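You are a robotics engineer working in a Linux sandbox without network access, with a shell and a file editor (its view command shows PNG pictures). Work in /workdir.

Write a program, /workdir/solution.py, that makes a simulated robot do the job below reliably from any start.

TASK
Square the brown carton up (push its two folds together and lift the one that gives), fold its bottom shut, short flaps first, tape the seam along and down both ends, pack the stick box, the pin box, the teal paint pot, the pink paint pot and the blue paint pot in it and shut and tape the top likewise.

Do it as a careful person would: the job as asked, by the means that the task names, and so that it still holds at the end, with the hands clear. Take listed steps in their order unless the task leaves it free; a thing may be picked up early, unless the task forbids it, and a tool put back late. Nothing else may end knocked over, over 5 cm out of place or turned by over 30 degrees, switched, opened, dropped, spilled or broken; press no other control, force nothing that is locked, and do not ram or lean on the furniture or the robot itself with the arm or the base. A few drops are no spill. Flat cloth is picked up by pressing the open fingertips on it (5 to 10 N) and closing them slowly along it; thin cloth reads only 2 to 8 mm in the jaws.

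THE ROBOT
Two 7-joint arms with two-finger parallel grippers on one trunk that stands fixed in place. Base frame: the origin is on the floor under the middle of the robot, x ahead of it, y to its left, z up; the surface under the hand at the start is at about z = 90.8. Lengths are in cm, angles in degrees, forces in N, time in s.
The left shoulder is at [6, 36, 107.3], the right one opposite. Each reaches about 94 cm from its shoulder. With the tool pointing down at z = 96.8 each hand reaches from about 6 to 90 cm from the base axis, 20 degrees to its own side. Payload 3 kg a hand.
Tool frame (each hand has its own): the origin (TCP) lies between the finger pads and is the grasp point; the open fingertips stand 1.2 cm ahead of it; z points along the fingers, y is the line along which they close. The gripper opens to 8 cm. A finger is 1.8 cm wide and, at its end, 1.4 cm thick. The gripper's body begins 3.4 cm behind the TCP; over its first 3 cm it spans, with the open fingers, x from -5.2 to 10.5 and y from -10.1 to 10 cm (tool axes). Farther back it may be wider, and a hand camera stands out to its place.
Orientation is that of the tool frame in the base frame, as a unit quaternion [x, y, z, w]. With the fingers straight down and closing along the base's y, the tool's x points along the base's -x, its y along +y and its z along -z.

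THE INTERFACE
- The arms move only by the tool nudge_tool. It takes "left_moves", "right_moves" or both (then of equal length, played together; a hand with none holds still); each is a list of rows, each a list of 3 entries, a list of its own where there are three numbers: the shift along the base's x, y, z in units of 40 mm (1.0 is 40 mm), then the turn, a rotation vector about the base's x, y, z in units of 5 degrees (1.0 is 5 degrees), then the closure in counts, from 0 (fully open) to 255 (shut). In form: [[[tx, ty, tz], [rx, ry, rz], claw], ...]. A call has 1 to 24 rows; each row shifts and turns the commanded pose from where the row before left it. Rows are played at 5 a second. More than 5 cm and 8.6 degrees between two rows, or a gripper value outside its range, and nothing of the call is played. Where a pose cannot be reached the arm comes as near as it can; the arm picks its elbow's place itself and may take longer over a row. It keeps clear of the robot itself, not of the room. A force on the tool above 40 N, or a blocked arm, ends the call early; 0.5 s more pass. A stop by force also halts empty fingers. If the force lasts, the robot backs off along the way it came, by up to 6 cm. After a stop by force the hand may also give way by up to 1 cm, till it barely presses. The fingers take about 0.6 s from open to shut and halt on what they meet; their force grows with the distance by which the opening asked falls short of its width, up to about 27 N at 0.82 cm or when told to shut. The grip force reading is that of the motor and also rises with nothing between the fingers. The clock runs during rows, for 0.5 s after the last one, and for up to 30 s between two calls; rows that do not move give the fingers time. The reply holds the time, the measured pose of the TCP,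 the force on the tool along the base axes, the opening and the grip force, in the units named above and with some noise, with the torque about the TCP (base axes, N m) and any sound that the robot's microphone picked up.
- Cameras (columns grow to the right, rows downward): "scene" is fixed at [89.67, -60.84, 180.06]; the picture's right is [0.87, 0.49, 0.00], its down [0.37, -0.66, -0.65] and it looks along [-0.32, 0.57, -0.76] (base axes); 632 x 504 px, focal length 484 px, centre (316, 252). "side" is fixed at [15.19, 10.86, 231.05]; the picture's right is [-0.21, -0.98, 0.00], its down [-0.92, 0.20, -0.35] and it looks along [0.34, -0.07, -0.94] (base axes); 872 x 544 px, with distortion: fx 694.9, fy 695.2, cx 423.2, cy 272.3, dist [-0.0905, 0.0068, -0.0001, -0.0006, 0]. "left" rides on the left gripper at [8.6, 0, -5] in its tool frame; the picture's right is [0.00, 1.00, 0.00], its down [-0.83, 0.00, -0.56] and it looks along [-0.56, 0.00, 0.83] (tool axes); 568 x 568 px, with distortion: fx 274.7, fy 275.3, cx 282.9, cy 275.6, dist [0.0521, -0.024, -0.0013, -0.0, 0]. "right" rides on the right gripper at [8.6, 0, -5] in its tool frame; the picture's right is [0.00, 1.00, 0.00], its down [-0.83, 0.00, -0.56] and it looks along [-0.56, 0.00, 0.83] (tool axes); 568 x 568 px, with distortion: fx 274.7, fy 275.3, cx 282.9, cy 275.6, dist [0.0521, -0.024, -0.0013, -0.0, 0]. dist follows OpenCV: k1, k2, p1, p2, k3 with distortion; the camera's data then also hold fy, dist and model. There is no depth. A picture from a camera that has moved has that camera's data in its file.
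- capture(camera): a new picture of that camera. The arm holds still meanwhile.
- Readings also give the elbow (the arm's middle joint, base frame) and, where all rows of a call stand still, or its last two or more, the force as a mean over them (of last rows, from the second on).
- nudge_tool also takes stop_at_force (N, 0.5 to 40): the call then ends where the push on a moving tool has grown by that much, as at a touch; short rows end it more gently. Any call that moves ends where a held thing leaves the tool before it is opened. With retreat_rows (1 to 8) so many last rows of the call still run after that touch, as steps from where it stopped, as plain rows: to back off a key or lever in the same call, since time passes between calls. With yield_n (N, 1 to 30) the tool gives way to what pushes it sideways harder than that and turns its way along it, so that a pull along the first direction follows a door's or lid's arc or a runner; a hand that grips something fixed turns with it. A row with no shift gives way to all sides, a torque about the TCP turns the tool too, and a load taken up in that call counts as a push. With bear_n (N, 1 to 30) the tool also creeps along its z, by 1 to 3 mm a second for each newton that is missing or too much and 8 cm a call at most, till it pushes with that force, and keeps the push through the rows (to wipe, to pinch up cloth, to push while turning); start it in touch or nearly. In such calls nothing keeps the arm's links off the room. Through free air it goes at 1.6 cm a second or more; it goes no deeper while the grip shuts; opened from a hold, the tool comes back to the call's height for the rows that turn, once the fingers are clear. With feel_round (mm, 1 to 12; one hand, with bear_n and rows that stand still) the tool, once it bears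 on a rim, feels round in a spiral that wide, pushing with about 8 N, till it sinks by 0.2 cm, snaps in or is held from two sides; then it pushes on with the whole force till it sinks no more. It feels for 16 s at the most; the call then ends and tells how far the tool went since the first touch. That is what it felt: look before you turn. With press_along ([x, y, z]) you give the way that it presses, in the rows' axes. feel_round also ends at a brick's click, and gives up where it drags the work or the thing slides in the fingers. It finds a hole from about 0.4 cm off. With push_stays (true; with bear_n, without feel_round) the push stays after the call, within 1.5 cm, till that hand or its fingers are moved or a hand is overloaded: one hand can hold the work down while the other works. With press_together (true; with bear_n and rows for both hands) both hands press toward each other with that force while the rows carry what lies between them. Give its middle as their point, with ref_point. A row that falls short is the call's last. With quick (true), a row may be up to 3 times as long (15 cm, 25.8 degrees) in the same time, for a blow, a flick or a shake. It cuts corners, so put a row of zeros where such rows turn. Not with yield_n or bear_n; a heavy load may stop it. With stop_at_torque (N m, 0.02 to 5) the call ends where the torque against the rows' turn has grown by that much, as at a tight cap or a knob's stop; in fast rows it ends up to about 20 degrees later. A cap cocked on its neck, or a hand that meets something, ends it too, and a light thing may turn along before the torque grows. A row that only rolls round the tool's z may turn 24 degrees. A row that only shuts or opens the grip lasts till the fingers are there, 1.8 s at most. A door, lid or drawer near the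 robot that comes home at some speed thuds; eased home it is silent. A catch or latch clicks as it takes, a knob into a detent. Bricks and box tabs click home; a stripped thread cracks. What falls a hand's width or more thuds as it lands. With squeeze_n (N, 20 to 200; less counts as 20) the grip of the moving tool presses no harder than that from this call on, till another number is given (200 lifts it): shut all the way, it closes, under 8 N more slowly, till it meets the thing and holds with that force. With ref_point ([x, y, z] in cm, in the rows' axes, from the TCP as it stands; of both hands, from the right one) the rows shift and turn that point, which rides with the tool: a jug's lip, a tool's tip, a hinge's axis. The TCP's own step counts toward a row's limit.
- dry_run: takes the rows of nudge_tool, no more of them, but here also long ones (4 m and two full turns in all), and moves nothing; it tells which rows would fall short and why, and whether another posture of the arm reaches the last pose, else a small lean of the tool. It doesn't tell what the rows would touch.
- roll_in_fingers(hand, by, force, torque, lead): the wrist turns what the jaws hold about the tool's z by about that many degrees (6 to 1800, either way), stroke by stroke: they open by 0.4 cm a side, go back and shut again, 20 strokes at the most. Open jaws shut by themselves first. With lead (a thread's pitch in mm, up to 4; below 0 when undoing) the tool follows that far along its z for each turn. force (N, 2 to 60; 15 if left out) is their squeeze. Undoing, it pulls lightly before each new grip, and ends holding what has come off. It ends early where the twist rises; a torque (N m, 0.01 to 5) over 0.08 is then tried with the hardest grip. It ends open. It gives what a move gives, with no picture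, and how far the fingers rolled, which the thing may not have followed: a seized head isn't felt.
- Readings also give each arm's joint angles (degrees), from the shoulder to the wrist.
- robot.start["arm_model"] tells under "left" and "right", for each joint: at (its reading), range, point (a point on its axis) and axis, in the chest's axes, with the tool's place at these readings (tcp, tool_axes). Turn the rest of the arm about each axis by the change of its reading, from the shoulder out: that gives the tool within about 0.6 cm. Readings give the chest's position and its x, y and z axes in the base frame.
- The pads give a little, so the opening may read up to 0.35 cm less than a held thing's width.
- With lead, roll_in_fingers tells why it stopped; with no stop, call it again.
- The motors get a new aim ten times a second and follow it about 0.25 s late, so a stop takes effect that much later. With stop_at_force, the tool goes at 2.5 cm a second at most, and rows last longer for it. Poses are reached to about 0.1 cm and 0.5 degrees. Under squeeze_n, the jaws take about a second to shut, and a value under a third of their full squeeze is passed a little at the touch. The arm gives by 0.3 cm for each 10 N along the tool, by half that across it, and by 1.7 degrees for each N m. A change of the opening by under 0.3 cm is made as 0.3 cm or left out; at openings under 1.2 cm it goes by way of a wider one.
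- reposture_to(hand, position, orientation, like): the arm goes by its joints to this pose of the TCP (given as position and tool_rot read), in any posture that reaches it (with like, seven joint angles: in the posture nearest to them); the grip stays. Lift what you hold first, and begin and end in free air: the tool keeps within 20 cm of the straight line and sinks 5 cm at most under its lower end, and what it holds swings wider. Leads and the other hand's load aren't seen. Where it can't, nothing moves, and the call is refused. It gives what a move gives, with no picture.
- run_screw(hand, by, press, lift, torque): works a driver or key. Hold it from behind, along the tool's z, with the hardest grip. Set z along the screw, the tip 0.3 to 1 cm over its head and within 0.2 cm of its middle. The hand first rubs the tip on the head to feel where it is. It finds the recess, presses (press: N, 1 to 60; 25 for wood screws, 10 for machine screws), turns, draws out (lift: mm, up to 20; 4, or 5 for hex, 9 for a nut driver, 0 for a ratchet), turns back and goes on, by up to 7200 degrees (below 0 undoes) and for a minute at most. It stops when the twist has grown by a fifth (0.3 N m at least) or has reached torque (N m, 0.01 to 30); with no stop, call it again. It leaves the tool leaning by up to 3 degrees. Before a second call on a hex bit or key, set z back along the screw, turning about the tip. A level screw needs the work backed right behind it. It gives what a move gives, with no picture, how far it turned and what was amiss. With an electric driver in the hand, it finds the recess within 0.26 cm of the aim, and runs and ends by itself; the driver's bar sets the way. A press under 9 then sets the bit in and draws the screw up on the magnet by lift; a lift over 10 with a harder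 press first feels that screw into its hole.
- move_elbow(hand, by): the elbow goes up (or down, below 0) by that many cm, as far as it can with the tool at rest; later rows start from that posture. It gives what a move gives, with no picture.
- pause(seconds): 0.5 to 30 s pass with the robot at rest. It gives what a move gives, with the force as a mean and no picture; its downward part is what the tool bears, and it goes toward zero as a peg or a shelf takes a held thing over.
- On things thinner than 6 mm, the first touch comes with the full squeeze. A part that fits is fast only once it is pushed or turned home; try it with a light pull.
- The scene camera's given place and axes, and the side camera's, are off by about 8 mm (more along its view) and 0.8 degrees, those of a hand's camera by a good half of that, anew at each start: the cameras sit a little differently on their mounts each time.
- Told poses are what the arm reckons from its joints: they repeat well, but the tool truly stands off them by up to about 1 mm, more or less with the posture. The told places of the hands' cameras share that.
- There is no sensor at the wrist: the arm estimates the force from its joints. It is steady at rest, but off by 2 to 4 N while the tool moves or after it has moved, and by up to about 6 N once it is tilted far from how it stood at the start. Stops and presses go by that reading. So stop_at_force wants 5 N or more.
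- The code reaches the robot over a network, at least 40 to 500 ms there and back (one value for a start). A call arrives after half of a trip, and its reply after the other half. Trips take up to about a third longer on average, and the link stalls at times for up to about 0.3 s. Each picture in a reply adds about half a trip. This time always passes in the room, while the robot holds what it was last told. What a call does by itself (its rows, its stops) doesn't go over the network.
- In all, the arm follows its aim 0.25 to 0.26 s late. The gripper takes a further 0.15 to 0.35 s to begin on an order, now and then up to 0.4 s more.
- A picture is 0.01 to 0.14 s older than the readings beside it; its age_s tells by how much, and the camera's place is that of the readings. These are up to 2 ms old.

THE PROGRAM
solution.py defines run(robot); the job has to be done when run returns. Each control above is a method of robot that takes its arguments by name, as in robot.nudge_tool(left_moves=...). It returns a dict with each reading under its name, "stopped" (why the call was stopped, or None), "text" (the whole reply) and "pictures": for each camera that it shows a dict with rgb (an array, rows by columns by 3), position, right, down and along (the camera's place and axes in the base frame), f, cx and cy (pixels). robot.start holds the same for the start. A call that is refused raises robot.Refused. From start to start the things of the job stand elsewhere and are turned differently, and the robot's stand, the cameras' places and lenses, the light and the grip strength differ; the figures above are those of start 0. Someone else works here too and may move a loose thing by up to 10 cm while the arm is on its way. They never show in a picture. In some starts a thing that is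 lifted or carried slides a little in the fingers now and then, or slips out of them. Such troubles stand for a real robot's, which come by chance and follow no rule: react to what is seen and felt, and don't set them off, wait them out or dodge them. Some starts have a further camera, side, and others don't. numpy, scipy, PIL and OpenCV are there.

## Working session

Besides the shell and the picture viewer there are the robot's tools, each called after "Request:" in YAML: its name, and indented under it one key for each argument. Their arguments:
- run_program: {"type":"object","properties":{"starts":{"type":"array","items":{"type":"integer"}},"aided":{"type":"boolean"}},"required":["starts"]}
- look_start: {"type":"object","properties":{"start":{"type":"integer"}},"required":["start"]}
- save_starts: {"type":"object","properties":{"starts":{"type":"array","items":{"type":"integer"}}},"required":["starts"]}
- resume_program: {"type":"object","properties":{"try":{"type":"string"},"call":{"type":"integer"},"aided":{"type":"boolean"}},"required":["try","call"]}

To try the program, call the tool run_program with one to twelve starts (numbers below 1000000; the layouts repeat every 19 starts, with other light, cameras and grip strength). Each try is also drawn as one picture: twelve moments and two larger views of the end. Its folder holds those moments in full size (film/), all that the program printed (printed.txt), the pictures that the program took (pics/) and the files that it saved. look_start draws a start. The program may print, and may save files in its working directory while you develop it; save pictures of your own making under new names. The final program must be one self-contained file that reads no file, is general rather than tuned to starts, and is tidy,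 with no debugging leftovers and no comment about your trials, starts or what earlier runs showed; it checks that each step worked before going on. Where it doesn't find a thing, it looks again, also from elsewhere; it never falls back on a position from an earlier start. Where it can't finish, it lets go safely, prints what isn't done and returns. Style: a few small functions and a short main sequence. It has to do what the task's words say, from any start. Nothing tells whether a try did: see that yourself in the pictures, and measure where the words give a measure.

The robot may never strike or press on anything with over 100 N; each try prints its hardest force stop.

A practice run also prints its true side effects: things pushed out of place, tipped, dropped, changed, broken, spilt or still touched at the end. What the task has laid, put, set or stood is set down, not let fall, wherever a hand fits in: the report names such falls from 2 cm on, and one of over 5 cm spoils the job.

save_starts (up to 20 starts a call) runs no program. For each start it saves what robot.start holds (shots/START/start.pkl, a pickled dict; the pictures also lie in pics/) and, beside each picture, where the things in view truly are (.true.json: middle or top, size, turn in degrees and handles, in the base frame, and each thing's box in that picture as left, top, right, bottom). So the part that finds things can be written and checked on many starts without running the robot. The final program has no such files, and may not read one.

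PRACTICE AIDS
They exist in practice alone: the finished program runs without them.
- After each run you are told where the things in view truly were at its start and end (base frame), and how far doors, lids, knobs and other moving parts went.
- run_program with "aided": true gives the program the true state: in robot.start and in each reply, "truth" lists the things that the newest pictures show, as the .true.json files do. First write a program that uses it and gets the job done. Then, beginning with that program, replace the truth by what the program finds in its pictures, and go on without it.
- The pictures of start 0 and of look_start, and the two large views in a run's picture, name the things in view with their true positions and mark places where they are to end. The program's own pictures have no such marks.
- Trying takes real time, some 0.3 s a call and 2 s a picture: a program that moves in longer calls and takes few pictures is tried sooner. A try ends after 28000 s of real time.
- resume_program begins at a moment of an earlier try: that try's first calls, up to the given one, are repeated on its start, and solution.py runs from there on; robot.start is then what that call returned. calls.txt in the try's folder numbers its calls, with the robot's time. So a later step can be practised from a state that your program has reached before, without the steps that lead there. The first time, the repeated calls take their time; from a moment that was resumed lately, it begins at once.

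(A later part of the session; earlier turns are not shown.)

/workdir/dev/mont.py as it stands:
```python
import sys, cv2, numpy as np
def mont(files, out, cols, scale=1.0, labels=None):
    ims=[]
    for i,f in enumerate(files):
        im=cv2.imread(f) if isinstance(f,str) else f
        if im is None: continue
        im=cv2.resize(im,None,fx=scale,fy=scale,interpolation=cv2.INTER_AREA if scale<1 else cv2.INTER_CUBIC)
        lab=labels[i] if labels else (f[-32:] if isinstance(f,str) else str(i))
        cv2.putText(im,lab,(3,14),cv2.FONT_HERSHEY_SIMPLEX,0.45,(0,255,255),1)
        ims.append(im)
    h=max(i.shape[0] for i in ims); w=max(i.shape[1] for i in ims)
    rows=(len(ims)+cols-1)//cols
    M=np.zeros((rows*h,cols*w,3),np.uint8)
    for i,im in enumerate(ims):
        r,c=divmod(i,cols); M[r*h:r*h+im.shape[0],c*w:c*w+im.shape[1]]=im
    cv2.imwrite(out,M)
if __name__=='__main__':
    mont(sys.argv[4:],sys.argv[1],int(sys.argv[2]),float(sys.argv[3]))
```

View /workdir/view/a.png

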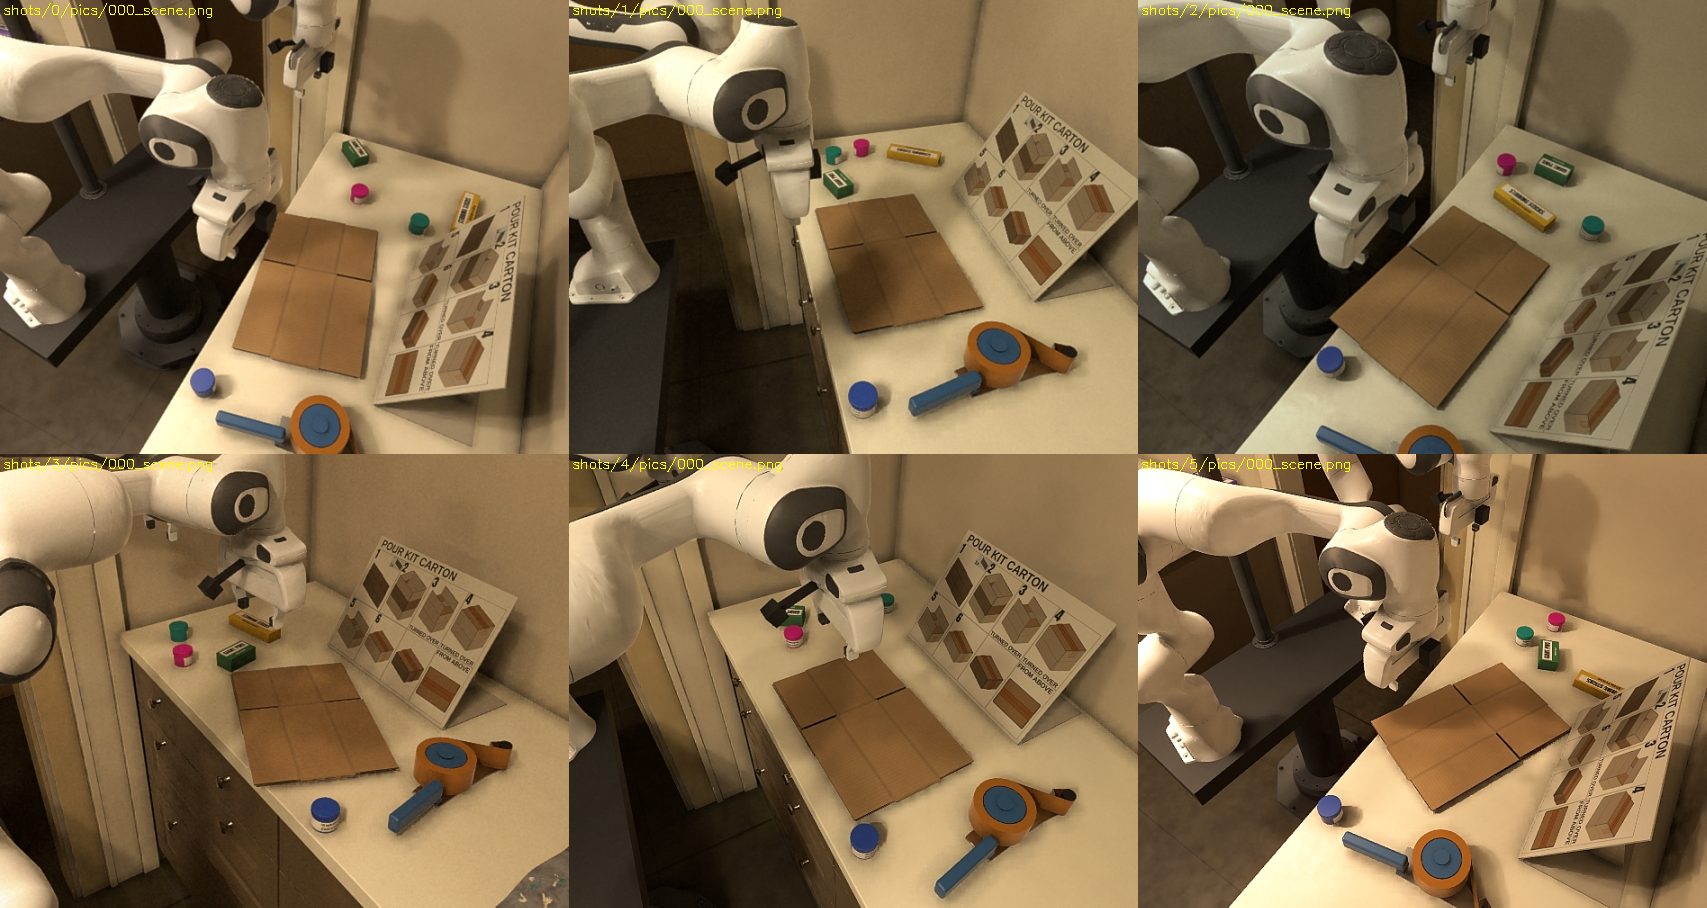

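```bash
cd /workdir; python3 dev/mont.py view/a.png 4 0.7 shots/{6,7,8,9,10,11,12,13,14,15,16,17}/pics/000_scene.png;  python3 dev/mont.py view/b.png 3 0.7 shots/{1,2,3,5,6,9,12,13,15,16,17,18}/pics/000_side.png; python3 - <<'E'
import json,glob
for s in (2,6):
    T={}
    for f in glob.glob(f'shots/{s}/pics/*.true.json'):
        for t in json.load(open(f))['things']: T[t['name']]=t
    for t in T.values(): print(t)
E
```

```text
{'name': 'brown carton', 'centre': [66.1, -6.8, 91.5], 'size': [24.0, 10.1, 0.4], 'yaw': -100.0, 'tilt': 0, 'foot_top_z': [91.4, 91.7], 'box': [54, 265, 188, 331]}
{'name': 'stick box', 'centre': [70.0, 14.6, 92.8], 'size': [15.5, 4.5, 2.8], 'yaw': -17.0, 'tilt': 0, 'foot_top_z': [91.4, 94.2], 'box': [223, 276, 274, 362]}
{'name': 'brown carton inside', 'top': [61.7, -6.1, 100.2], 'size': [22.8, 15.8], 'yaw': -100.0}
{'name': 'pin box', 'centre': [71.9, 29.9, 93.2], 'size': [8.5, 5.0, 3.6], 'yaw': 176.0, 'tilt': 0, 'foot_top_z': [91.4, 95.0], 'box': [321, 305, 366, 360]}
{'name': 'teal paint pot', 'centre': [86.1, 15.7, 93.4], 'size': [4.8, 4.8, 4.0], 'yaw': -52.0, 'tilt': 0, 'foot_top_z': [91.4, 95.4], 'box': [244, 369, 270, 403]}
{'name': 'pink paint pot', 'centre': [60.6, 25.1, 93.4], 'size': [4.8, 4.8, 4.0], 'yaw': -104.0, 'tilt': 0, 'foot_top_z': [91.4, 95.4], 'box': [299, 255, 336, 298]}
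{'name': 'blue paint pot', 'centre': [54.1, -40.3, 93.4], 'size': [4.8, 4.8, 4.0], 'yaw': 85.0, 'tilt': 0, 'foot_top_z': [91.4, 95.4]}
{'name': 'brown carton back wall', 'centre': [63.3, -23.6, 92.5], 'moves': 'turns', 'axis': [-0.99, 0.17, 0.0], 'pivot': [61.3, -35.4, 92.3], 'now': 178.0, 'shut_open': [90.0, 0.0], 'box': [-24, 259, 76, 323]}
{'name': 'brown carton right wall', 'centre': [62.7, -27.1, 91.8], 'moves': 'turns', 'axis': [-0.99, 0.17, 0.0], 'pivot': [64.1, -18.7, 91.7], 'now': 2.0, 'shut_open': [90.0, 0.0]}
{'name': 'brown carton back bottom flap', 'centre': [54.0, -22.0, 92.5], 'handles': [[49.9, -25.3, 92.5]], 'moves': 'turns', 'axis': [-0.17, -0.99, 0.0], 'pivot': [58.3, -22.7, 92.5], 'now': 0.0, 'shut_open': [90.0, 0.0], 'box': [-25, 200, 55, 269]}
{'name': 'brown carton back top flap', 'centre': [72.5, -25.2, 92.5], 'handles': [[75.9, -25.7, 92.5]], 'moves': 'turns', 'axis': [0.17, 0.99, 0.0], 'pivot': [68.3, -24.4, 92.5], 'now': 0.0, 'shut_open': [90.0, 0.0], 'box': [-24, 311, 86, 357]}
{'name': 'brown carton right top flap', 'centre': [71.5, -28.6, 91.8], 'handles': [[75.0, -29.1, 91.8]], 'moves': 'turns', 'axis': [-0.17, -0.99, 0.03], 'pivot': [67.3, -27.8, 91.8], 'now': -0.0, 'shut_open': [90.0, 0.0]}
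{'name': 'brown carton left bottom flap', 'centre': [57.8, -1.9, 92.2], 'handles': [[53.9, -4.0, 92.3]], 'moves': 'turns', 'axis': [-0.17, -0.99, 0.03], 'pivot': [62.1, -2.6, 92.2], 'now': 0.0, 'shut_open': [90.0, 0.0], 'box': [40, 213, 183, 287]}
{'name': 'blue tape gun', 'centre': [75.0, -47.4, 94.3], 'size': [30.7, 12.5, 5.8], 'yaw': 8.0, 'tilt': 0, 'foot_top_z': [91.4, 97.2], 'handles': [[66.0, -50.4, 94.3]]}
{'name': 'brown carton front bottom flap', 'centre': [56.9, -5.3, 91.5], 'handles': [[54.1, -0.8, 91.5]], 'moves': 'turns', 'axis': [0.17, 0.99, 0.0], 'pivot': [61.1, -6.0, 91.5], 'now': 0.0, 'shut_open': [90.0, 0.0], 'box': [-18, 197, 184, 281]}
{'name': 'brown carton left wall', 'centre': [66.7, -3.4, 92.2], 'moves': 'turns', 'axis': [-0.99, 0.17, 0.0], 'pivot': [65.3, -11.8, 92.4], 'now': 2.0, 'shut_open': [90.0, 0.0], 'box': [58, 270, 187, 331]}
{'name': 'brown carton', 'centre': [71.6, -4.2, 92.2], 'size': [24.0, 10.1, 0.4], 'yaw': -90.0, 'tilt': 0, 'foot_top_z': [92.0, 92.3], 'box': [2, 245, 154, 303]}
{'name': 'stick box', 'centre': [86.7, 21.0, 93.4], 'size': [15.5, 4.5, 2.8], 'yaw': 1.0, 'tilt': 0, 'foot_top_z': [92.0, 94.8], 'box': [219, 312, 256, 383]}
{'name': 'brown carton inside', 'top': [67.1, -4.2, 100.8], 'size': [22.8, 15.8], 'yaw': -90.0}
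{'name': 'pin box', 'centre': [69.1, 33.3, 93.8], 'size': [8.5, 5.0, 3.6], 'yaw': -5.0, 'tilt': 0, 'foot_top_z': [92.0, 95.6], 'box': [294, 234, 339, 299]}
{'name': 'teal paint pot', 'centre': [91.1, 13.1, 94.0], 'size': [4.8, 4.8, 4.0], 'yaw': -58.0, 'tilt': 0, 'foot_top_z': [92.0, 96.0], 'box': [183, 352, 214, 386]}
{'name': 'pink paint pot', 'centre': [90.3, 0.0, 94.0], 'size': [4.8, 4.8, 4.0], 'yaw': -87.0, 'tilt': 0, 'foot_top_z': [92.0, 96.0], 'box': [107, 350, 138, 373]}
{'name': 'blue paint pot', 'centre': [55.0, -49.4, 94.0], 'size': [4.8, 4.8, 4.0], 'yaw': 129.0, 'tilt': 0, 'foot_top_z': [92.0, 96.0]}
{'name': 'brown carton right bottom flap', 'centre': [62.6, -24.7, 92.5], 'handles': [[59.1, -22.0, 92.4]], 'moves': 'turns', 'axis': [0.0, 1.0, -0.03], 'pivot': [66.9, -24.7, 92.5], 'now': -0.0, 'shut_open': [90.0, 0.0]}
{'name': 'brown carton back bottom flap', 'centre': [62.2, -21.2, 93.2], 'handles': [[58.7, -25.1, 93.2]], 'moves': 'turns', 'axis': [0.0, -1.0, 0.0], 'pivot': [66.5, -21.2, 93.2], 'now': 0.0, 'shut_open': [90.0, 0.0], 'box': [-25, 205, 2, 250]}
{'name': 'brown carton right wall', 'centre': [71.6, -24.8, 92.5], 'moves': 'turns', 'axis': [-1.0, 0.0, 0.0], 'pivot': [71.6, -16.2, 92.3], 'now': 2.0, 'shut_open': [90.0, 0.0]}
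{'name': 'brown carton back wall', 'centre': [71.6, -21.2, 93.2], 'moves': 'turns', 'axis': [-1.0, 0.0, 0.0], 'pivot': [71.6, -33.2, 93.0], 'now': 178.0, 'shut_open': [90.0, 0.0], 'box': [-25, 248, 42, 307]}
{'name': 'brown carton right top flap', 'centre': [80.6, -24.7, 92.5], 'handles': [[84.0, -24.7, 92.5]], 'moves': 'turns', 'axis': [0.0, -1.0, 0.03], 'pivot': [76.2, -24.7, 92.5], 'now': -0.0, 'shut_open': [90.0, 0.0]}
{'name': 'brown carton back top flap', 'centre': [80.9, -21.2, 93.2], 'handles': [[84.4, -21.2, 93.2]], 'moves': 'turns', 'axis': [0.0, 1.0, 0.0], 'pivot': [76.6, -21.2, 93.2], 'now': 0.0, 'shut_open': [90.0, 0.0], 'box': [-24, 307, 65, 345]}
{'name': 'blue tape gun', 'centre': [76.9, -47.7, 94.9], 'size': [30.7, 12.5, 5.8], 'yaw': 8.0, 'tilt': 0, 'foot_top_z': [92.0, 97.8], 'handles': [[67.9, -50.7, 94.9]]}
{'name': 'brown carton front bottom flap', 'centre': [62.2, -4.2, 92.2], 'handles': [[58.7, -0.3, 92.2]], 'moves': 'turns', 'axis': [0.0, 1.0, 0.0], 'pivot': [66.5, -4.2, 92.2], 'now': 0.0, 'shut_open': [90.0, 0.0], 'box': [-25, 183, 132, 247]}
{'name': 'brown carton left bottom flap', 'centre': [62.6, -0.7, 92.9], 'handles': [[59.1, -3.5, 93.0]], 'moves': 'turns', 'axis': [0.0, -1.0, 0.03], 'pivot': [66.9, -0.7, 92.9], 'now': 0.0, 'shut_open': [90.0, 0.0], 'box': [-25, 187, 131, 253]}
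```

View /workdir/view/a.png

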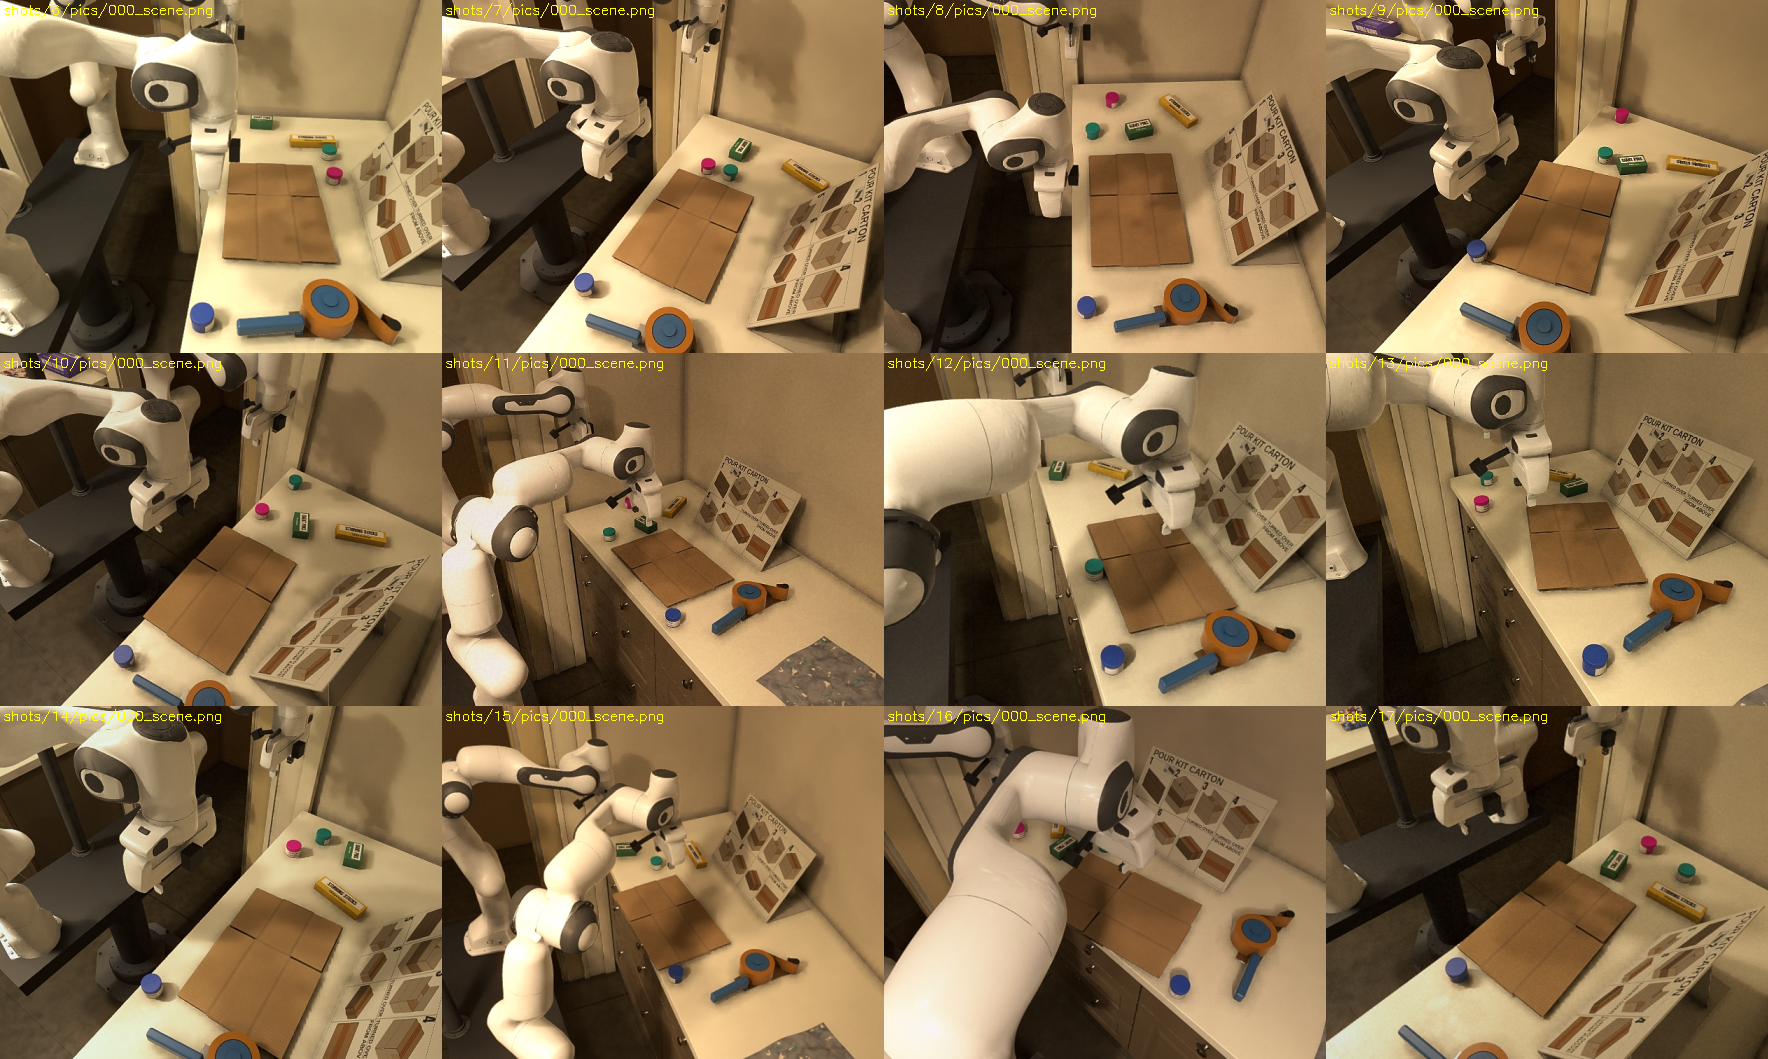

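View /workdir/view/b.png

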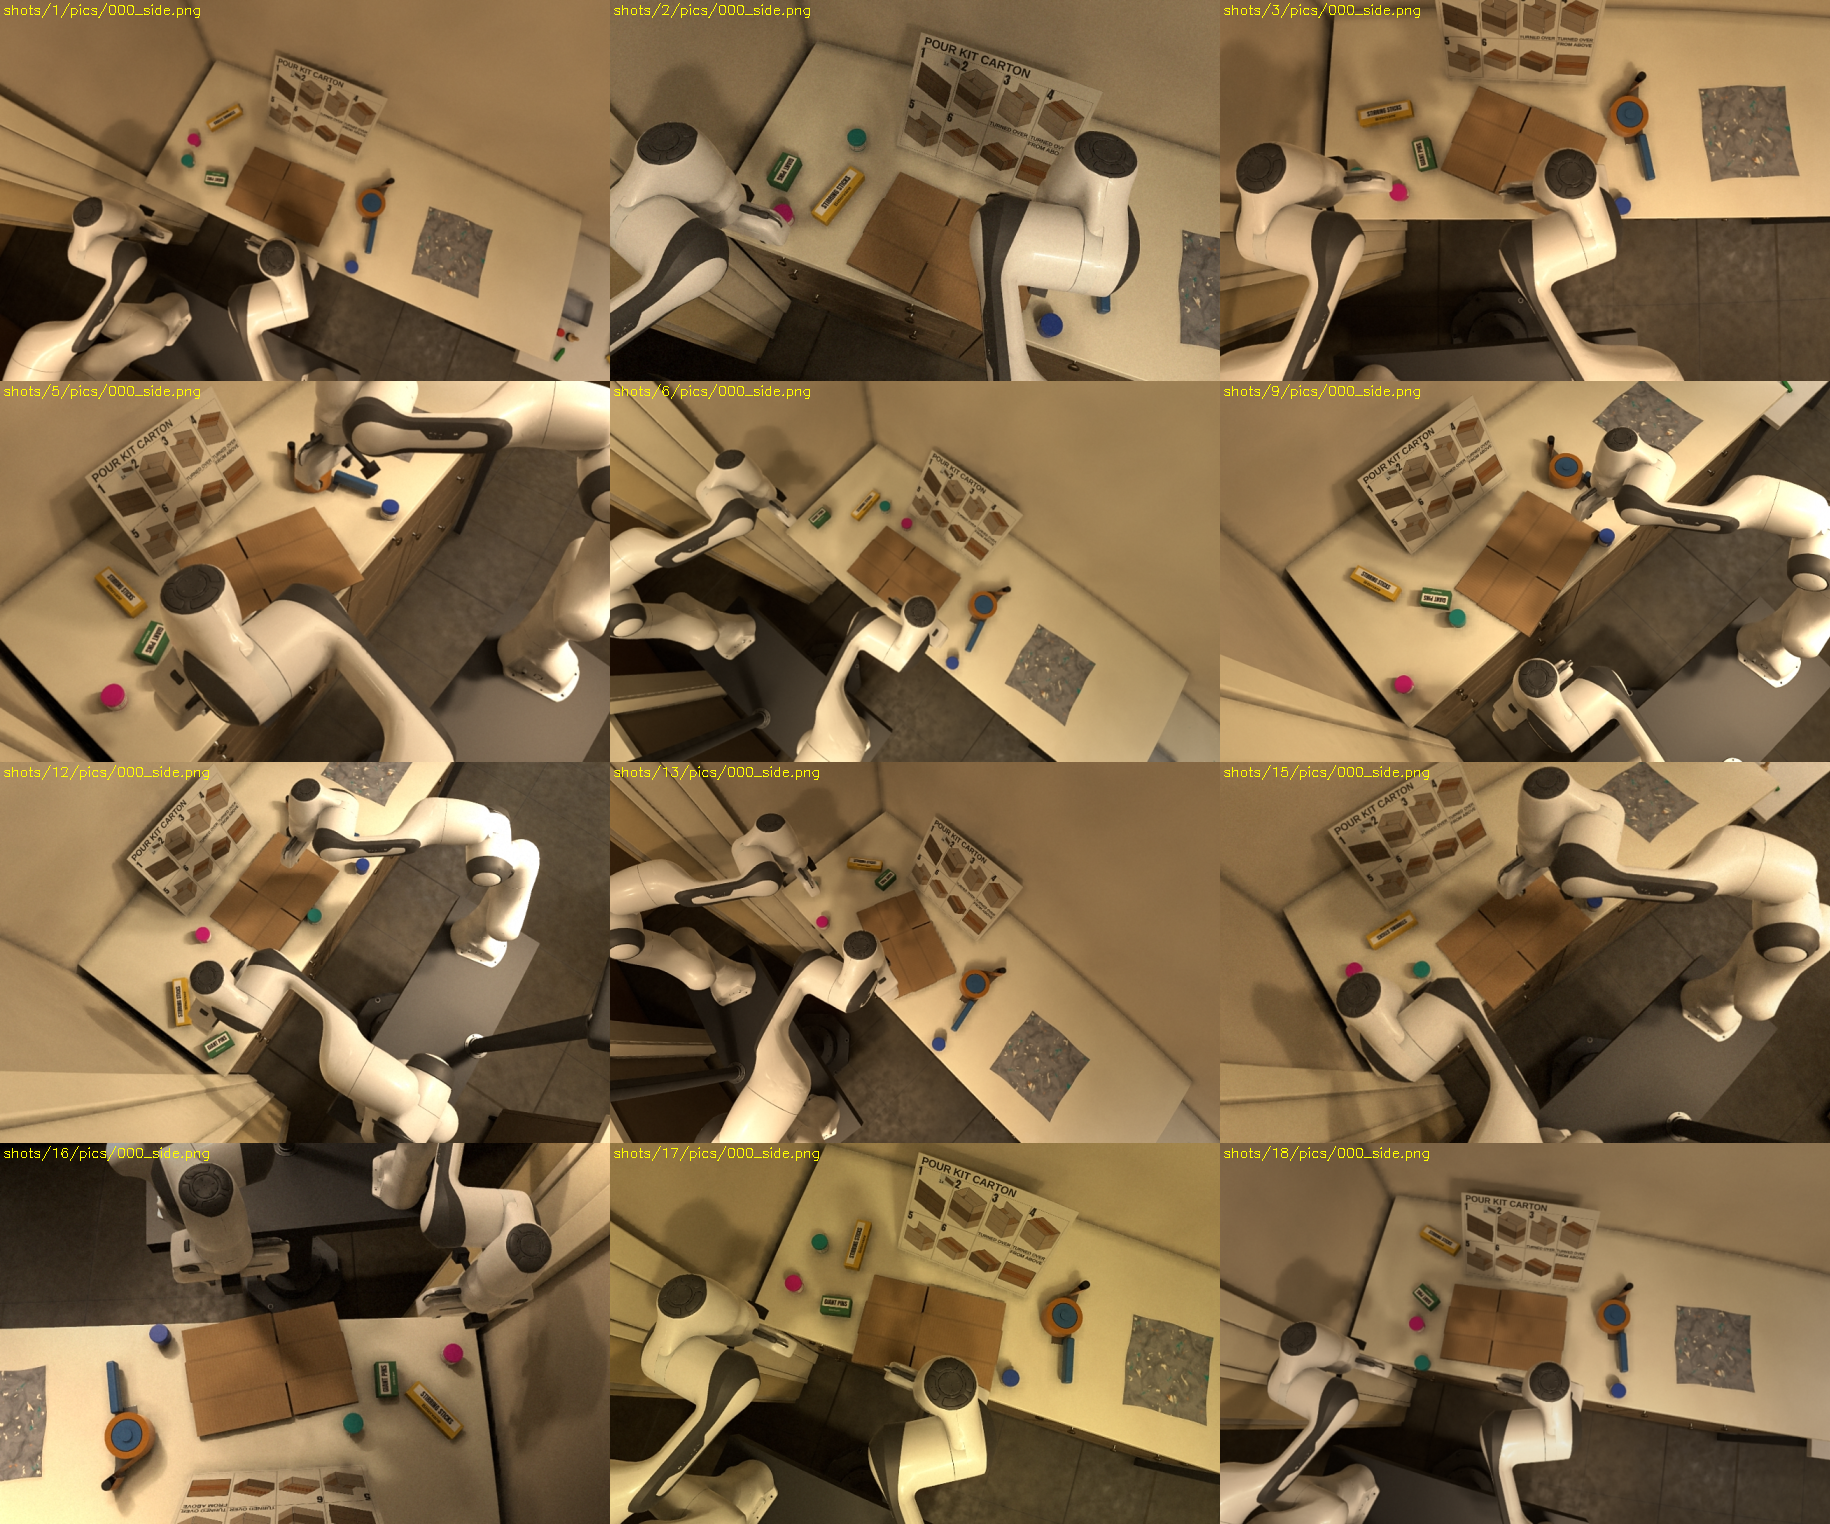

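```bash
cd /workdir; cat > dev/lib0.py <<'E'
import numpy as np, cv2, json, time
from scipy.spatial.transform import Rotation as Rot

def unit(v):
    v=np.asarray(v,float); return v/np.linalg.norm(v)
def rot(axis,deg):
    return Rot.from_rotvec(unit(axis)*np.radians(deg)).as_matrix()
X,Y,Z=np.eye(3)
DOWN=np.diag([-1.,1,-1])
def frame(z,x):
    z=unit(z); x=unit(np.asarray(x,float)-z*np.dot(x,z)); return np.column_stack([x,np.cross(z,x),z])

class Rig:
    def __init__(s,robot):
        s.r=robot; s.last=robot.start; s.claw={}; s.cmd={}; s.truth={}
        for h in('left','right'):
            s.cmd[h]=s.pose(h)
            w=s.last[h+'_gripper_width']
            s.claw[h]=255 if s.last[h+'_gripper_force']>5 else int(np.clip(255*(1-w/8),0,255))
        s.take(s.last)
    def take(s,r):
        if 'left_position' in r: s.last=r
        for t in (r.get('truth') or []): s.truth[t['name']]=t
        return r
    def pose(s,h):
        return np.array(s.last[h+'_position'],float),Rot.from_quat(s.last[h+'_tool_rot']).as_matrix()
    def go(s,left=None,right=None,step=4.0,turn=8.0,**kw):
        goals={h:g for h,g in(('left',left),('right',right)) if g is not None}
        n=1
        for h,g in goals.items():
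            p,R=s.cmd[h]
            n=max(n,np.linalg.norm(g[0]-p)/step,np.degrees(Rot.from_matrix(g[1]@R.T).magnitude())/turn)
        n=int(np.ceil(n)); rows={}
        for h,g in goals.items():
            p,R=s.cmd[h]
            if len(g)>2: s.claw[h]=g[2]
            rows[h]=[[list((g[0]-p)/n/4),list(np.degrees(Rot.from_matrix(g[1]@R.T).as_rotvec())/n/5),s.claw[h]]]*n
            s.cmd[h]=(np.array(g[0],float),g[1])
        for i in range(0,n,24):
            r=s.take(s.r.nudge_tool(**{h+'_moves':v[i:i+24] for h,v in rows.items()},**kw))
            if r['stopped']:
                print('STOP',r['stopped'])
                for h in goals: s.cmd[h]=s.pose(h)
                break
        return r
    def snap(s,c):
        return s.take(s.r.capture(camera=c))['pictures'][c]
CAMP=np.array([8.6,0,-5]); CAMR=np.column_stack([[0,1,0],[-0.827,0,-0.562],[-0.562,0,0.827]])
def campose(at,along,dist,down):
    a=unit(along); d=unit(np.asarray(down,float)-a*np.dot(down,a)); C=np.column_stack([np.cross(d,a),d,a])
    R=Rot.from_matrix(C@CAMR.T).as_matrix(); return np.asarray(at)-a*dist-R@CAMP,R
E
cat > dev/t.py <<'E'
def run(robot):
    import os; print(os.getcwd())
    g=Rig(robot)
    print(type(robot.start.get('truth')))
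    t0=time.time()
    r=g.go(right=campose([100,-12,104],[0.7,0,-0.7],27,[1,0,1])); print(r['text']); print(r.keys(), r['pictures'].keys()); print(g.cmd['right'][0],time.time()-t0)
    r=robot.capture(camera='right'); print(r['text']); print(r.keys(),time.time()-t0)
    g.go(right=campose([100,-22,104],[0.7,0,-0.7],22,[1,0,1])); g.snap('right')
    g.go(right=campose([100,-2,104],[0.7,0,-0.7],22,[1,0,1])); g.snap('right')
    g.go(right=(np.array([65,-45,120.]),DOWN))
    g.go(right=campose([78,-48,95],[0,0,-1],25,[1,0,0])); g.snap('right')
    g.go(right=campose([88,-50,95],[0,0,-1],15,[1,0,0])); g.snap('right');print(g.last['text'])
    g.go(right=(np.array([80,-60,115.]),rot(Z,90)@DOWN))
    g.go(right=(np.array([84,-58,103.]),rot(Z,90)@DOWN)); g.snap('right');print(g.last['text'])
    g.go(right=(np.array([86,-60,98.]),rot(X,25)@rot(Z,90)@DOWN)); g.snap('right');print(g.last['text']); g.snap('scene'); g.snap('side')
    g.go(right=(np.array([80,-60,115.]),rot(Z,90)@DOWN))
    g.go(right=(np.array([80,-45,115.]),DOWN))
    g.go(right=(np.array([84,-45,115.]),rot(Z,-90)@DOWN))
    g.go(right=(np.array([86,-47,103.]),rot(Z,-90)@DOWN)); g.snap('right');print(g.last['text']); g.snap('scene')
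    print(time.time()-t0)
E
cat dev/lib0.py dev/t.py > solution.py
```

```text
(no output)
```

Request:
run_program:
  starts: [6]
  aided: true

```text
start 6: the program ran to its end; ended at 34 s after 24 calls; force stops 0; side effects: none; picture: runs/002_start6/film.png
truly, at the start (base frame, cm): brown carton middle [71.6, -4.2, 92.2], turned -90.0 degrees; stick box middle [86.7, 21.0, 93.4], turned 1.0 degrees; brown carton inside top [67.1, -4.2, 100.8], turned -90.0 degrees; pin box middle [69.1, 33.3, 93.8], turned -5.0 degrees; teal paint pot middle [91.1, 13.1, 94.0], turned -58.0 degrees; pink paint pot middle [90.3, 0.0, 94.0], turned -87.0 degrees; blue paint pot middle [55.0, -49.4, 94.0], turned 129.0 degrees; brown carton right bottom flap middle [62.6, -24.7, 92.5], turned to -0.0 degrees (shut 90.0, open 0.0); brown carton back bottom flap middle [62.2, -21.2, 93.2], turned to 0.0 degrees (shut 90.0, open 0.0); brown carton right wall middle [71.6, -24.8, 92.5], turned to 2.0 degrees (shut 90.0, open 0.0); brown carton back wall middle [71.6, -21.2, 93.2], turned to 178.0 degrees (shut 90.0, open 0.0); brown carton right top flap middle [80.6, -24.7, 92.5], turned to -0.0 degrees (shut 90.0, open 0.0); brown carton back top flap middle [80.9, -21.2, 93.2], turned to 0.0 degrees (shut 90.0, open 0.0); blue tape gun middle [76.9, -47.7, 94.9], turned 8.0 degrees; brown carton front bottom flap middle [62.2, -4.2, 92.2], turned to 0.0 degrees (shut 90.0, open 0.0); brown carton left bottom flap middle [62.6, -0.7, 92.9], turned to 0.0 degrees (shut 90.0, open 0.0)
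truly, at the end (base frame, cm): brown carton middle [71.6, -4.2, 92.2], turned -90.0 degrees; stick box middle [86.7, 21.0, 93.4], turned 1.0 degrees; brown carton inside top [67.1, -4.2, 100.8], turned -90.0 degrees; pin box middle [69.1, 33.3, 93.8], turned -5.0 degrees; teal paint pot middle [91.1, 13.1, 94.0], turned -58.0 degrees; pink paint pot middle [90.3, 0.0, 94.0], turned -87.0 degrees; blue paint pot middle [55.0, -49.4, 94.0], turned 129.0 degrees; grey wiping cloth middle [75.9, -83.9, 92.1], its own corners [[61.9, -99.2, 92.1], [90.0, -98.0, 92.1], [89.3, -69.6, 92.1], [61.2, -70.8, 92.1]], 100% lying open; blue tape gun middle [76.9, -47.7, 94.9], turned 8.0 degrees; brown carton left bottom flap middle [62.6, -0.7, 92.9], turned to 0.0 degrees (shut 90.0, open 0.0); brown carton left wall middle [71.6, -0.7, 92.9], turned to 2.0 degrees (shut 90.0, open 0.0); brown carton front bottom flap middle [62.2, -4.2, 92.2], turned to 0.0 degrees (shut 90.0, open 0.0)
truly, parts that move: brown carton right bottom flap turns from 90 (shut) to 0 (open) degrees: -0 at the start, -0 to -0 on the way, -0 at the end; brown carton back bottom flap turns from 90 (shut) to 0 (open) degrees: 0 at the start, 0 to 0 on the way, 0 at the end; brown carton right wall turns from 90 (shut) to 0 (open) degrees: 2 at the start, 2 to 2 on the way, 2 at the end; brown carton back wall turns from 90 (shut) to 0 (open) degrees: 178 at the start, 178 to 178 on the way, 178 at the end; brown carton right top flap turns from 90 (shut) to 0 (open) degrees: -0 at the start, -0 to -0 on the way, -0 at the end; brown carton back top flap turns from 90 (shut) to 0 (open) degrees: 0 at the start, 0 to 0 on the way, 0 at the end; brown carton front bottom flap turns from 90 (shut) to 0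 (open) degrees: 0 at the start, 0 to 0 on the way, 0 at the end; brown carton left bottom flap turns from 90 (shut) to 0 (open) degrees: 0 at the start, 0 to 0 on the way, 0 at the end
19.0
left_position: [56.29, 28.83, 121.77]
left_tool_rot: [0.0, 1.0, -0.001, 0.0]
left_contact_force: [0.8, 0.7, -0.7]
left_torque: [-0.08, 0.19, -0.2]
left_gripper_width: 8.0
left_gripper_force: 0.0
left_joint angles: [2.8, -9.8, 4.8, 108.0, 0.9, 81.7, 7.4]
left_elbow: [8.7, 35.2, 139.78]
right_position: [55.73, -79.0, 115.5]
right_tool_rot: [-0.703, 0.703, 0.076, 0.078]
right_contact_force: [0.1, -0.8, -1.3]
right_torque: [-0.1, 0.1, 0.0]
right_gripper_width: 8.0
right_gripper_force: 0.0
right_joint angles: [-42.3, 25.5, -2.0, 69.7, 9.9, 93.5, -134.4]
right_elbow: [21.41, -50.4, 132.3]
right joints allow a turn about the tool's z of: [260.0, -80.0]
chest position: [-0.0, 0.02, 107.31]
chest axes: [[1.0, 0.0, -0.0001], [0.0, 1.0, 0.0001], [0.0001, -0.0001, 1.0]]
time: 21.0
left_position: [56.31, 28.79, 121.79]
left_tool_rot: [0.0, 1.0, -0.001, 0.0]
left_contact_force: [0.4, -0.2, -0.3]
left_torque: [-0.15, 0.06, -0.24]
left_gripper_width: 8.0
left_gripper_force: 0.2
left_joint angles: [2.8, -9.8, 4.8, 108.0, 0.9, 81.7, 7.4]
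left_elbow: [8.7, 35.2, 139.78]
right_position: [57.24, -80.63, 111.66]
right_tool_rot: [-0.679, 0.68, 0.195, 0.194]
right_contact_force: [0.9, -1.3, -1.6]
right_torque: [0.02, 0.14, 0.09]
right_gripper_width: 8.0
right_gripper_force: 0.1
right_joint angles: [-49.3, 56.3, 1.9, 24.6, 22.6, 121.6, -129.6]
right_elbow: [26.3, -59.21, 118.0]
right hand out of reach, approached as far as the arm can: row 4 (row 4: the arm is stretched; short by 1.3 cm and 5.0 degrees)
right joints allow a turn about the tool's z of: [250.0, -80.0]
chest position: [0.01, 0.01, 107.31]
chest axes: [[1.0, -0.0001, -0.0002], [0.0001, 1.0, 0.0001], [0.0002, -0.0001, 1.0]]
time: 33.5
left_position: [56.29, 28.81, 121.78]
left_tool_rot: [0.0, 1.0, -0.001, 0.0]
left_contact_force: [0.4, -0.5, -0.8]
left_torque: [0.08, -0.22, -0.16]
left_gripper_width: 8.0
left_gripper_force: 0.1
left_joint angles: [2.8, -9.7, 4.8, 108.0, 0.9, 81.7, 7.4]
left_elbow: [8.7, 35.2, 139.78]
right_position: [57.09, -67.62, 116.64]
right_tool_rot: [0.705, 0.706, -0.044, 0.044]
right_contact_force: [0.2, -0.4, -1.7]
right_torque: [-0.15, 0.06, -0.1]
right_gripper_width: 8.0
right_gripper_force: 0.0
right_joint angles: [-29.0, 4.6, -1.0, 99.7, -6.4, 72.2, 61.7]
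right_elbow: [15.3, -41.29, 138.09]
right joints allow a turn about the tool's z of: [50.0, -270.0]
chest position: [-0.02, 0.03, 107.31]
chest axes: [[1.0, 0.0, 0.0001], [0.0, 1.0, -0.0001], [-0.0001, 0.0001, 1.0]]
25.08268904685974
```

```bash
cd /workdir; ls runs/002_start6 runs/002_start6/*/ | head -70; head -c 2600 runs/002_start6/printed.txt; grep -n "reach\|STOP" runs/002_start6/printed.txt; cut -c1-220 runs/002_start6/calls.txt
```

```text
runs/002_start6:
calls.txt
film
film.png
pics
printed.txt
solution.py

runs/002_start6/film/:
00_0s.png
01_5s.png
02_5s.png
03_10s.png
04_17s.png
05_22s.png
06_22s.png
07_29s.png
08_34s.png
09_34s.png
10_34s.png
11_34s.png

runs/002_start6/pics/:
000_left.json
000_left.png
000_right.json
000_right.png
000_scene.json
000_scene.png
000_side.json
000_side.png
002_right.json
002_right.png
004_right.json
004_right.png
007_right.json
007_right.png
011_right.json
011_right.png
013_right.json
013_right.png
017_right.json
017_right.png
019_right.json
019_right.png
020_scene.json
020_scene.png
021_side.json
021_side.png
027_right.json
027_right.png
029_scene.json
029_scene.png
/workdir/runs/002_start6
<class 'list'>
time: 2.7
left_position: [56.3, 28.82, 121.77]
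left_tool_rot: [0.0, 1.0, -0.001, 0.0]
left_contact_force: [-0.2, -0.7, -0.6]
left_torque: [0.26, 0.05, -0.16]
left_gripper_width: 8.0
left_gripper_force: 0.1
left_joint angles: [2.8, -9.7, 4.8, 108.0, 0.9, 81.7, 7.4]
left_elbow: [8.7, 35.2, 139.78]
right_position: [80.13, -17.37, 118.58]
right_tool_rot: [0.002, 0.998, 0.002, 0.065]
right_contact_force: [1.2, 0.0, -1.6]
right_torque: [-0.19, -0.02, -0.11]
right_gripper_width: 8.0
right_gripper_force: 0.1
right_joint angles: [13.5, 51.0, 3.9, 25.2, -4.9, 96.6, 15.1]
right_elbow: [34.8, -28.5, 120.79]
right hand out of reach, approached as far as the arm can: row 8 (row 8: the arm is stretched; short by 3.8 cm and 1.0 degrees)
right joints allow a turn about the tool's z of: [100.0, -220.0]
chest position: [-0.01, 0.02, 107.31]
chest axes: [[1.0, 0.0001, 0.0], [-0.0001, 1.0, 0.0], [0.0, 0.0, 1.0]]
dict_keys(['stopped', 'text', 'time', 'left_position', 'left_tool_rot', 'left_contact_force', 'left_torque', 'left_gripper_width', 'left_gripper_force', 'left_joint angles', 'left_elbow', 'right_position', 'right_tool_rot', 'right_contact_force', 'right_torque', 'right_gripper_width', 'right_gripper_force', 'right_joint angles', 'right_elbow', 'right hand out of reach, approached as far as the arm can', "right joints allow a turn about the tool's z of", 'chest position', 'chest axes', 'truth', 'pictures']) dict_keys([])
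[ 90.29277196 -12.         119.79214831] 1.6454014778137207
taken
dict_keys(['stopped', 'text', 'taken', 'truth', 'pictures']) 2.32297420501709
time: 13.4
left_position: [56.29, 28.82, 121.78]
left_tool_rot: [0.0, 1.0, -0.001, 0.0]
left_contact_force: [0.4, -0.8, 0.1]
left_torque: [0.09, 0.17, -0.23]
left_gripper_width: 8.0
left_gripper_force: 0.0
left_joint angles: [2.8, -9.8, 4.8, 108.0, 0.9, 81.7, 7.4]
left_elbow: [8.7, 35.2, 139.78]
right_position: [64.08, -71.05, 113.67]
right_tool_rot: [0.0, 0.982, -0.002, -0.187]
right_contact_force: [1.4, 0.1, -1.4]
right_torque: [-0.07, 0.06, 0.04]
right_gripper_width: 8.0
right_gripper_force: 0.1
right_joint angles: [-23.7, 52.0, -12.0, 27.7, -2.5, 119.2, -33.6]
right_elbow: [32.7, -49.62, 120.41]
right hand out of reach, approached as far as the arm can: row 1 (row 1: the arm is stretched; short by 3.3 cm and 0.0 degrees)
right joints allow a turn about the tool's z of: [160.0, -180.0]
chest position: [-0.01, 0.02, 107.31]
chest axes: [[1.0, 0.0, 0.0], [0.0, 1.0, 0.0], [0.0, 0.0, 1.0]]
time: 19.0
left_position: [56.29, 28.83, 121.77]
left_tool_rot: [0.0, 1.0, -0.001, 20:right hand out of reach, approached as far as the arm can: row 8 (row 8: the arm is stretched; short by 3.8 cm and 1.0 degrees)
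24:dict_keys(['stopped', 'text', 'time', 'left_position', 'left_tool_rot', 'left_contact_force', 'left_torque', 'left_gripper_width', 'left_gripper_force', 'left_joint angles', 'left_elbow', 'right_position', 'right_tool_rot', 'right_contact_force', 'right_torque', 'right_gripper_width', 'right_gripper_force', 'right_joint angles', 'right_elbow', 'right hand out of reach, approached as far as the arm can', "right joints allow a turn about the tool's z of", 'chest position', 'chest axes', 'truth', 'pictures']) dict_keys([])
45:right hand out of reach, approached as far as the arm can: row 1 (row 1: the arm is stretched; short by 3.3 cm and 0.0 degrees)
86:right hand out of reach, approached as far as the arm can: row 4 (row 4: the arm is stretched; short by 1.3 cm and 5.0 degrees)
1 2.7 s nudge_tool
2 3.0 s capture
3 4.7 s nudge_tool
4 5.0 s capture
5 6.1 s nudge_tool
6 6.4 s capture
7 10.2 s nudge_tool
8 12.0 s nudge_tool
9 12.3 s capture
10 13.4 s nudge_tool
11 13.6 s capture
12 17.2 s nudge_tool
13 19.0 s nudge_tool
14 19.3 s capture
15 21.0 s nudge_tool
16 21.3 s capture
17 21.7 s capture
18 22.1 s capture
19 24.8 s nudge_tool
20 28.8 s nudge_tool
21 31.9 s nudge_tool
22 33.5 s nudge_tool
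23 33.9 s capture
24 34.3 s capture
```

View /workdir/runs/002_start6/film.png

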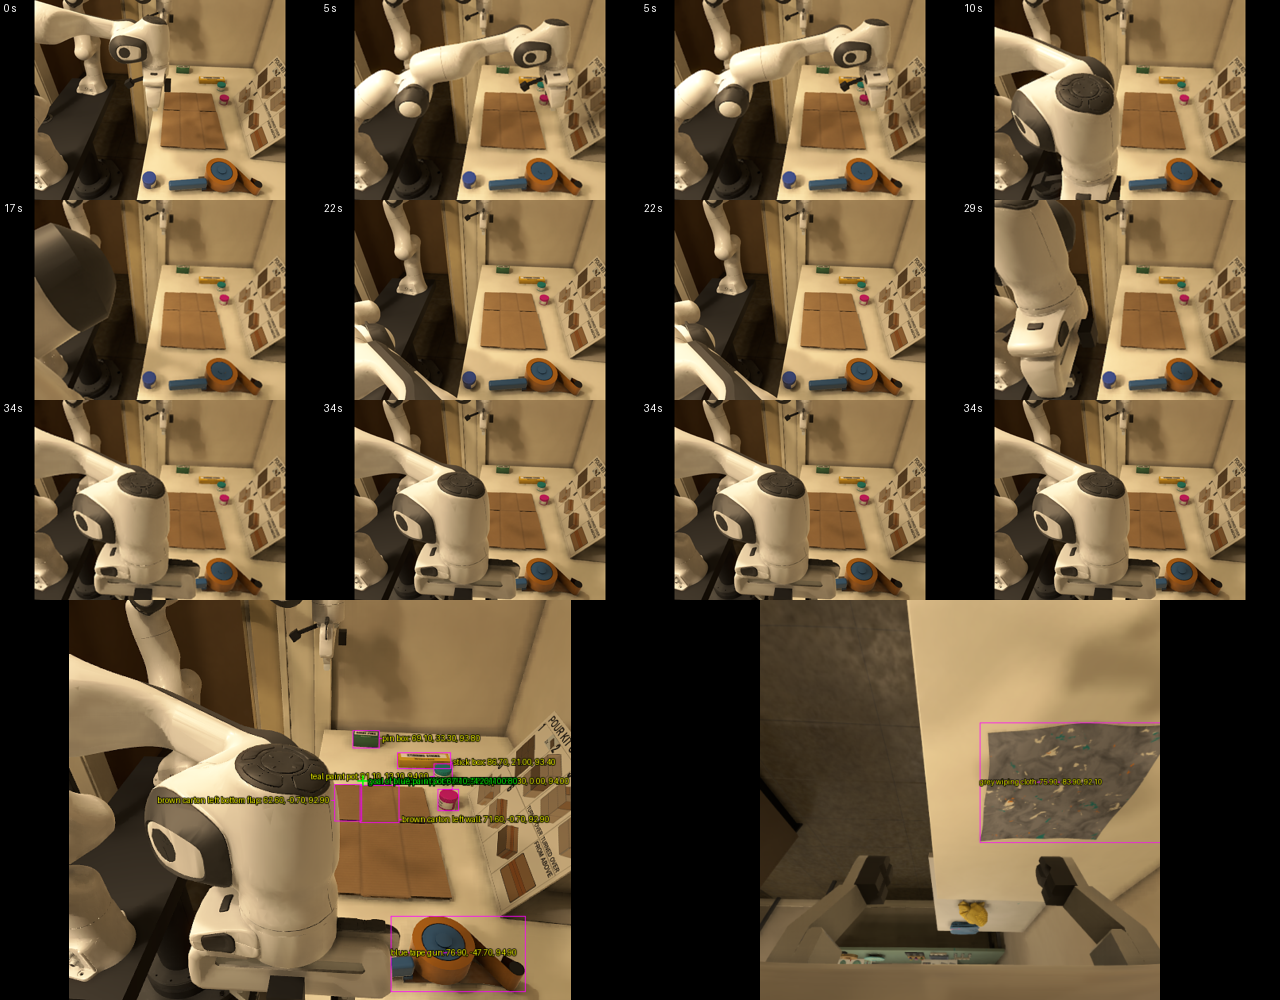

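```bash
cd /workdir; python3 - <<'E'
import cv2,numpy as np
a=[cv2.rotate(cv2.imread(f'runs/002_start6/pics/{n}_right.png'),cv2.ROTATE_180) for n in ('002','004')]
cv2.imwrite('view/a.png',cv2.resize(np.hstack(a),None,fx=1.6,fy=1.6,interpolation=cv2.INTER_CUBIC))
E
```

```text
(no output)
```

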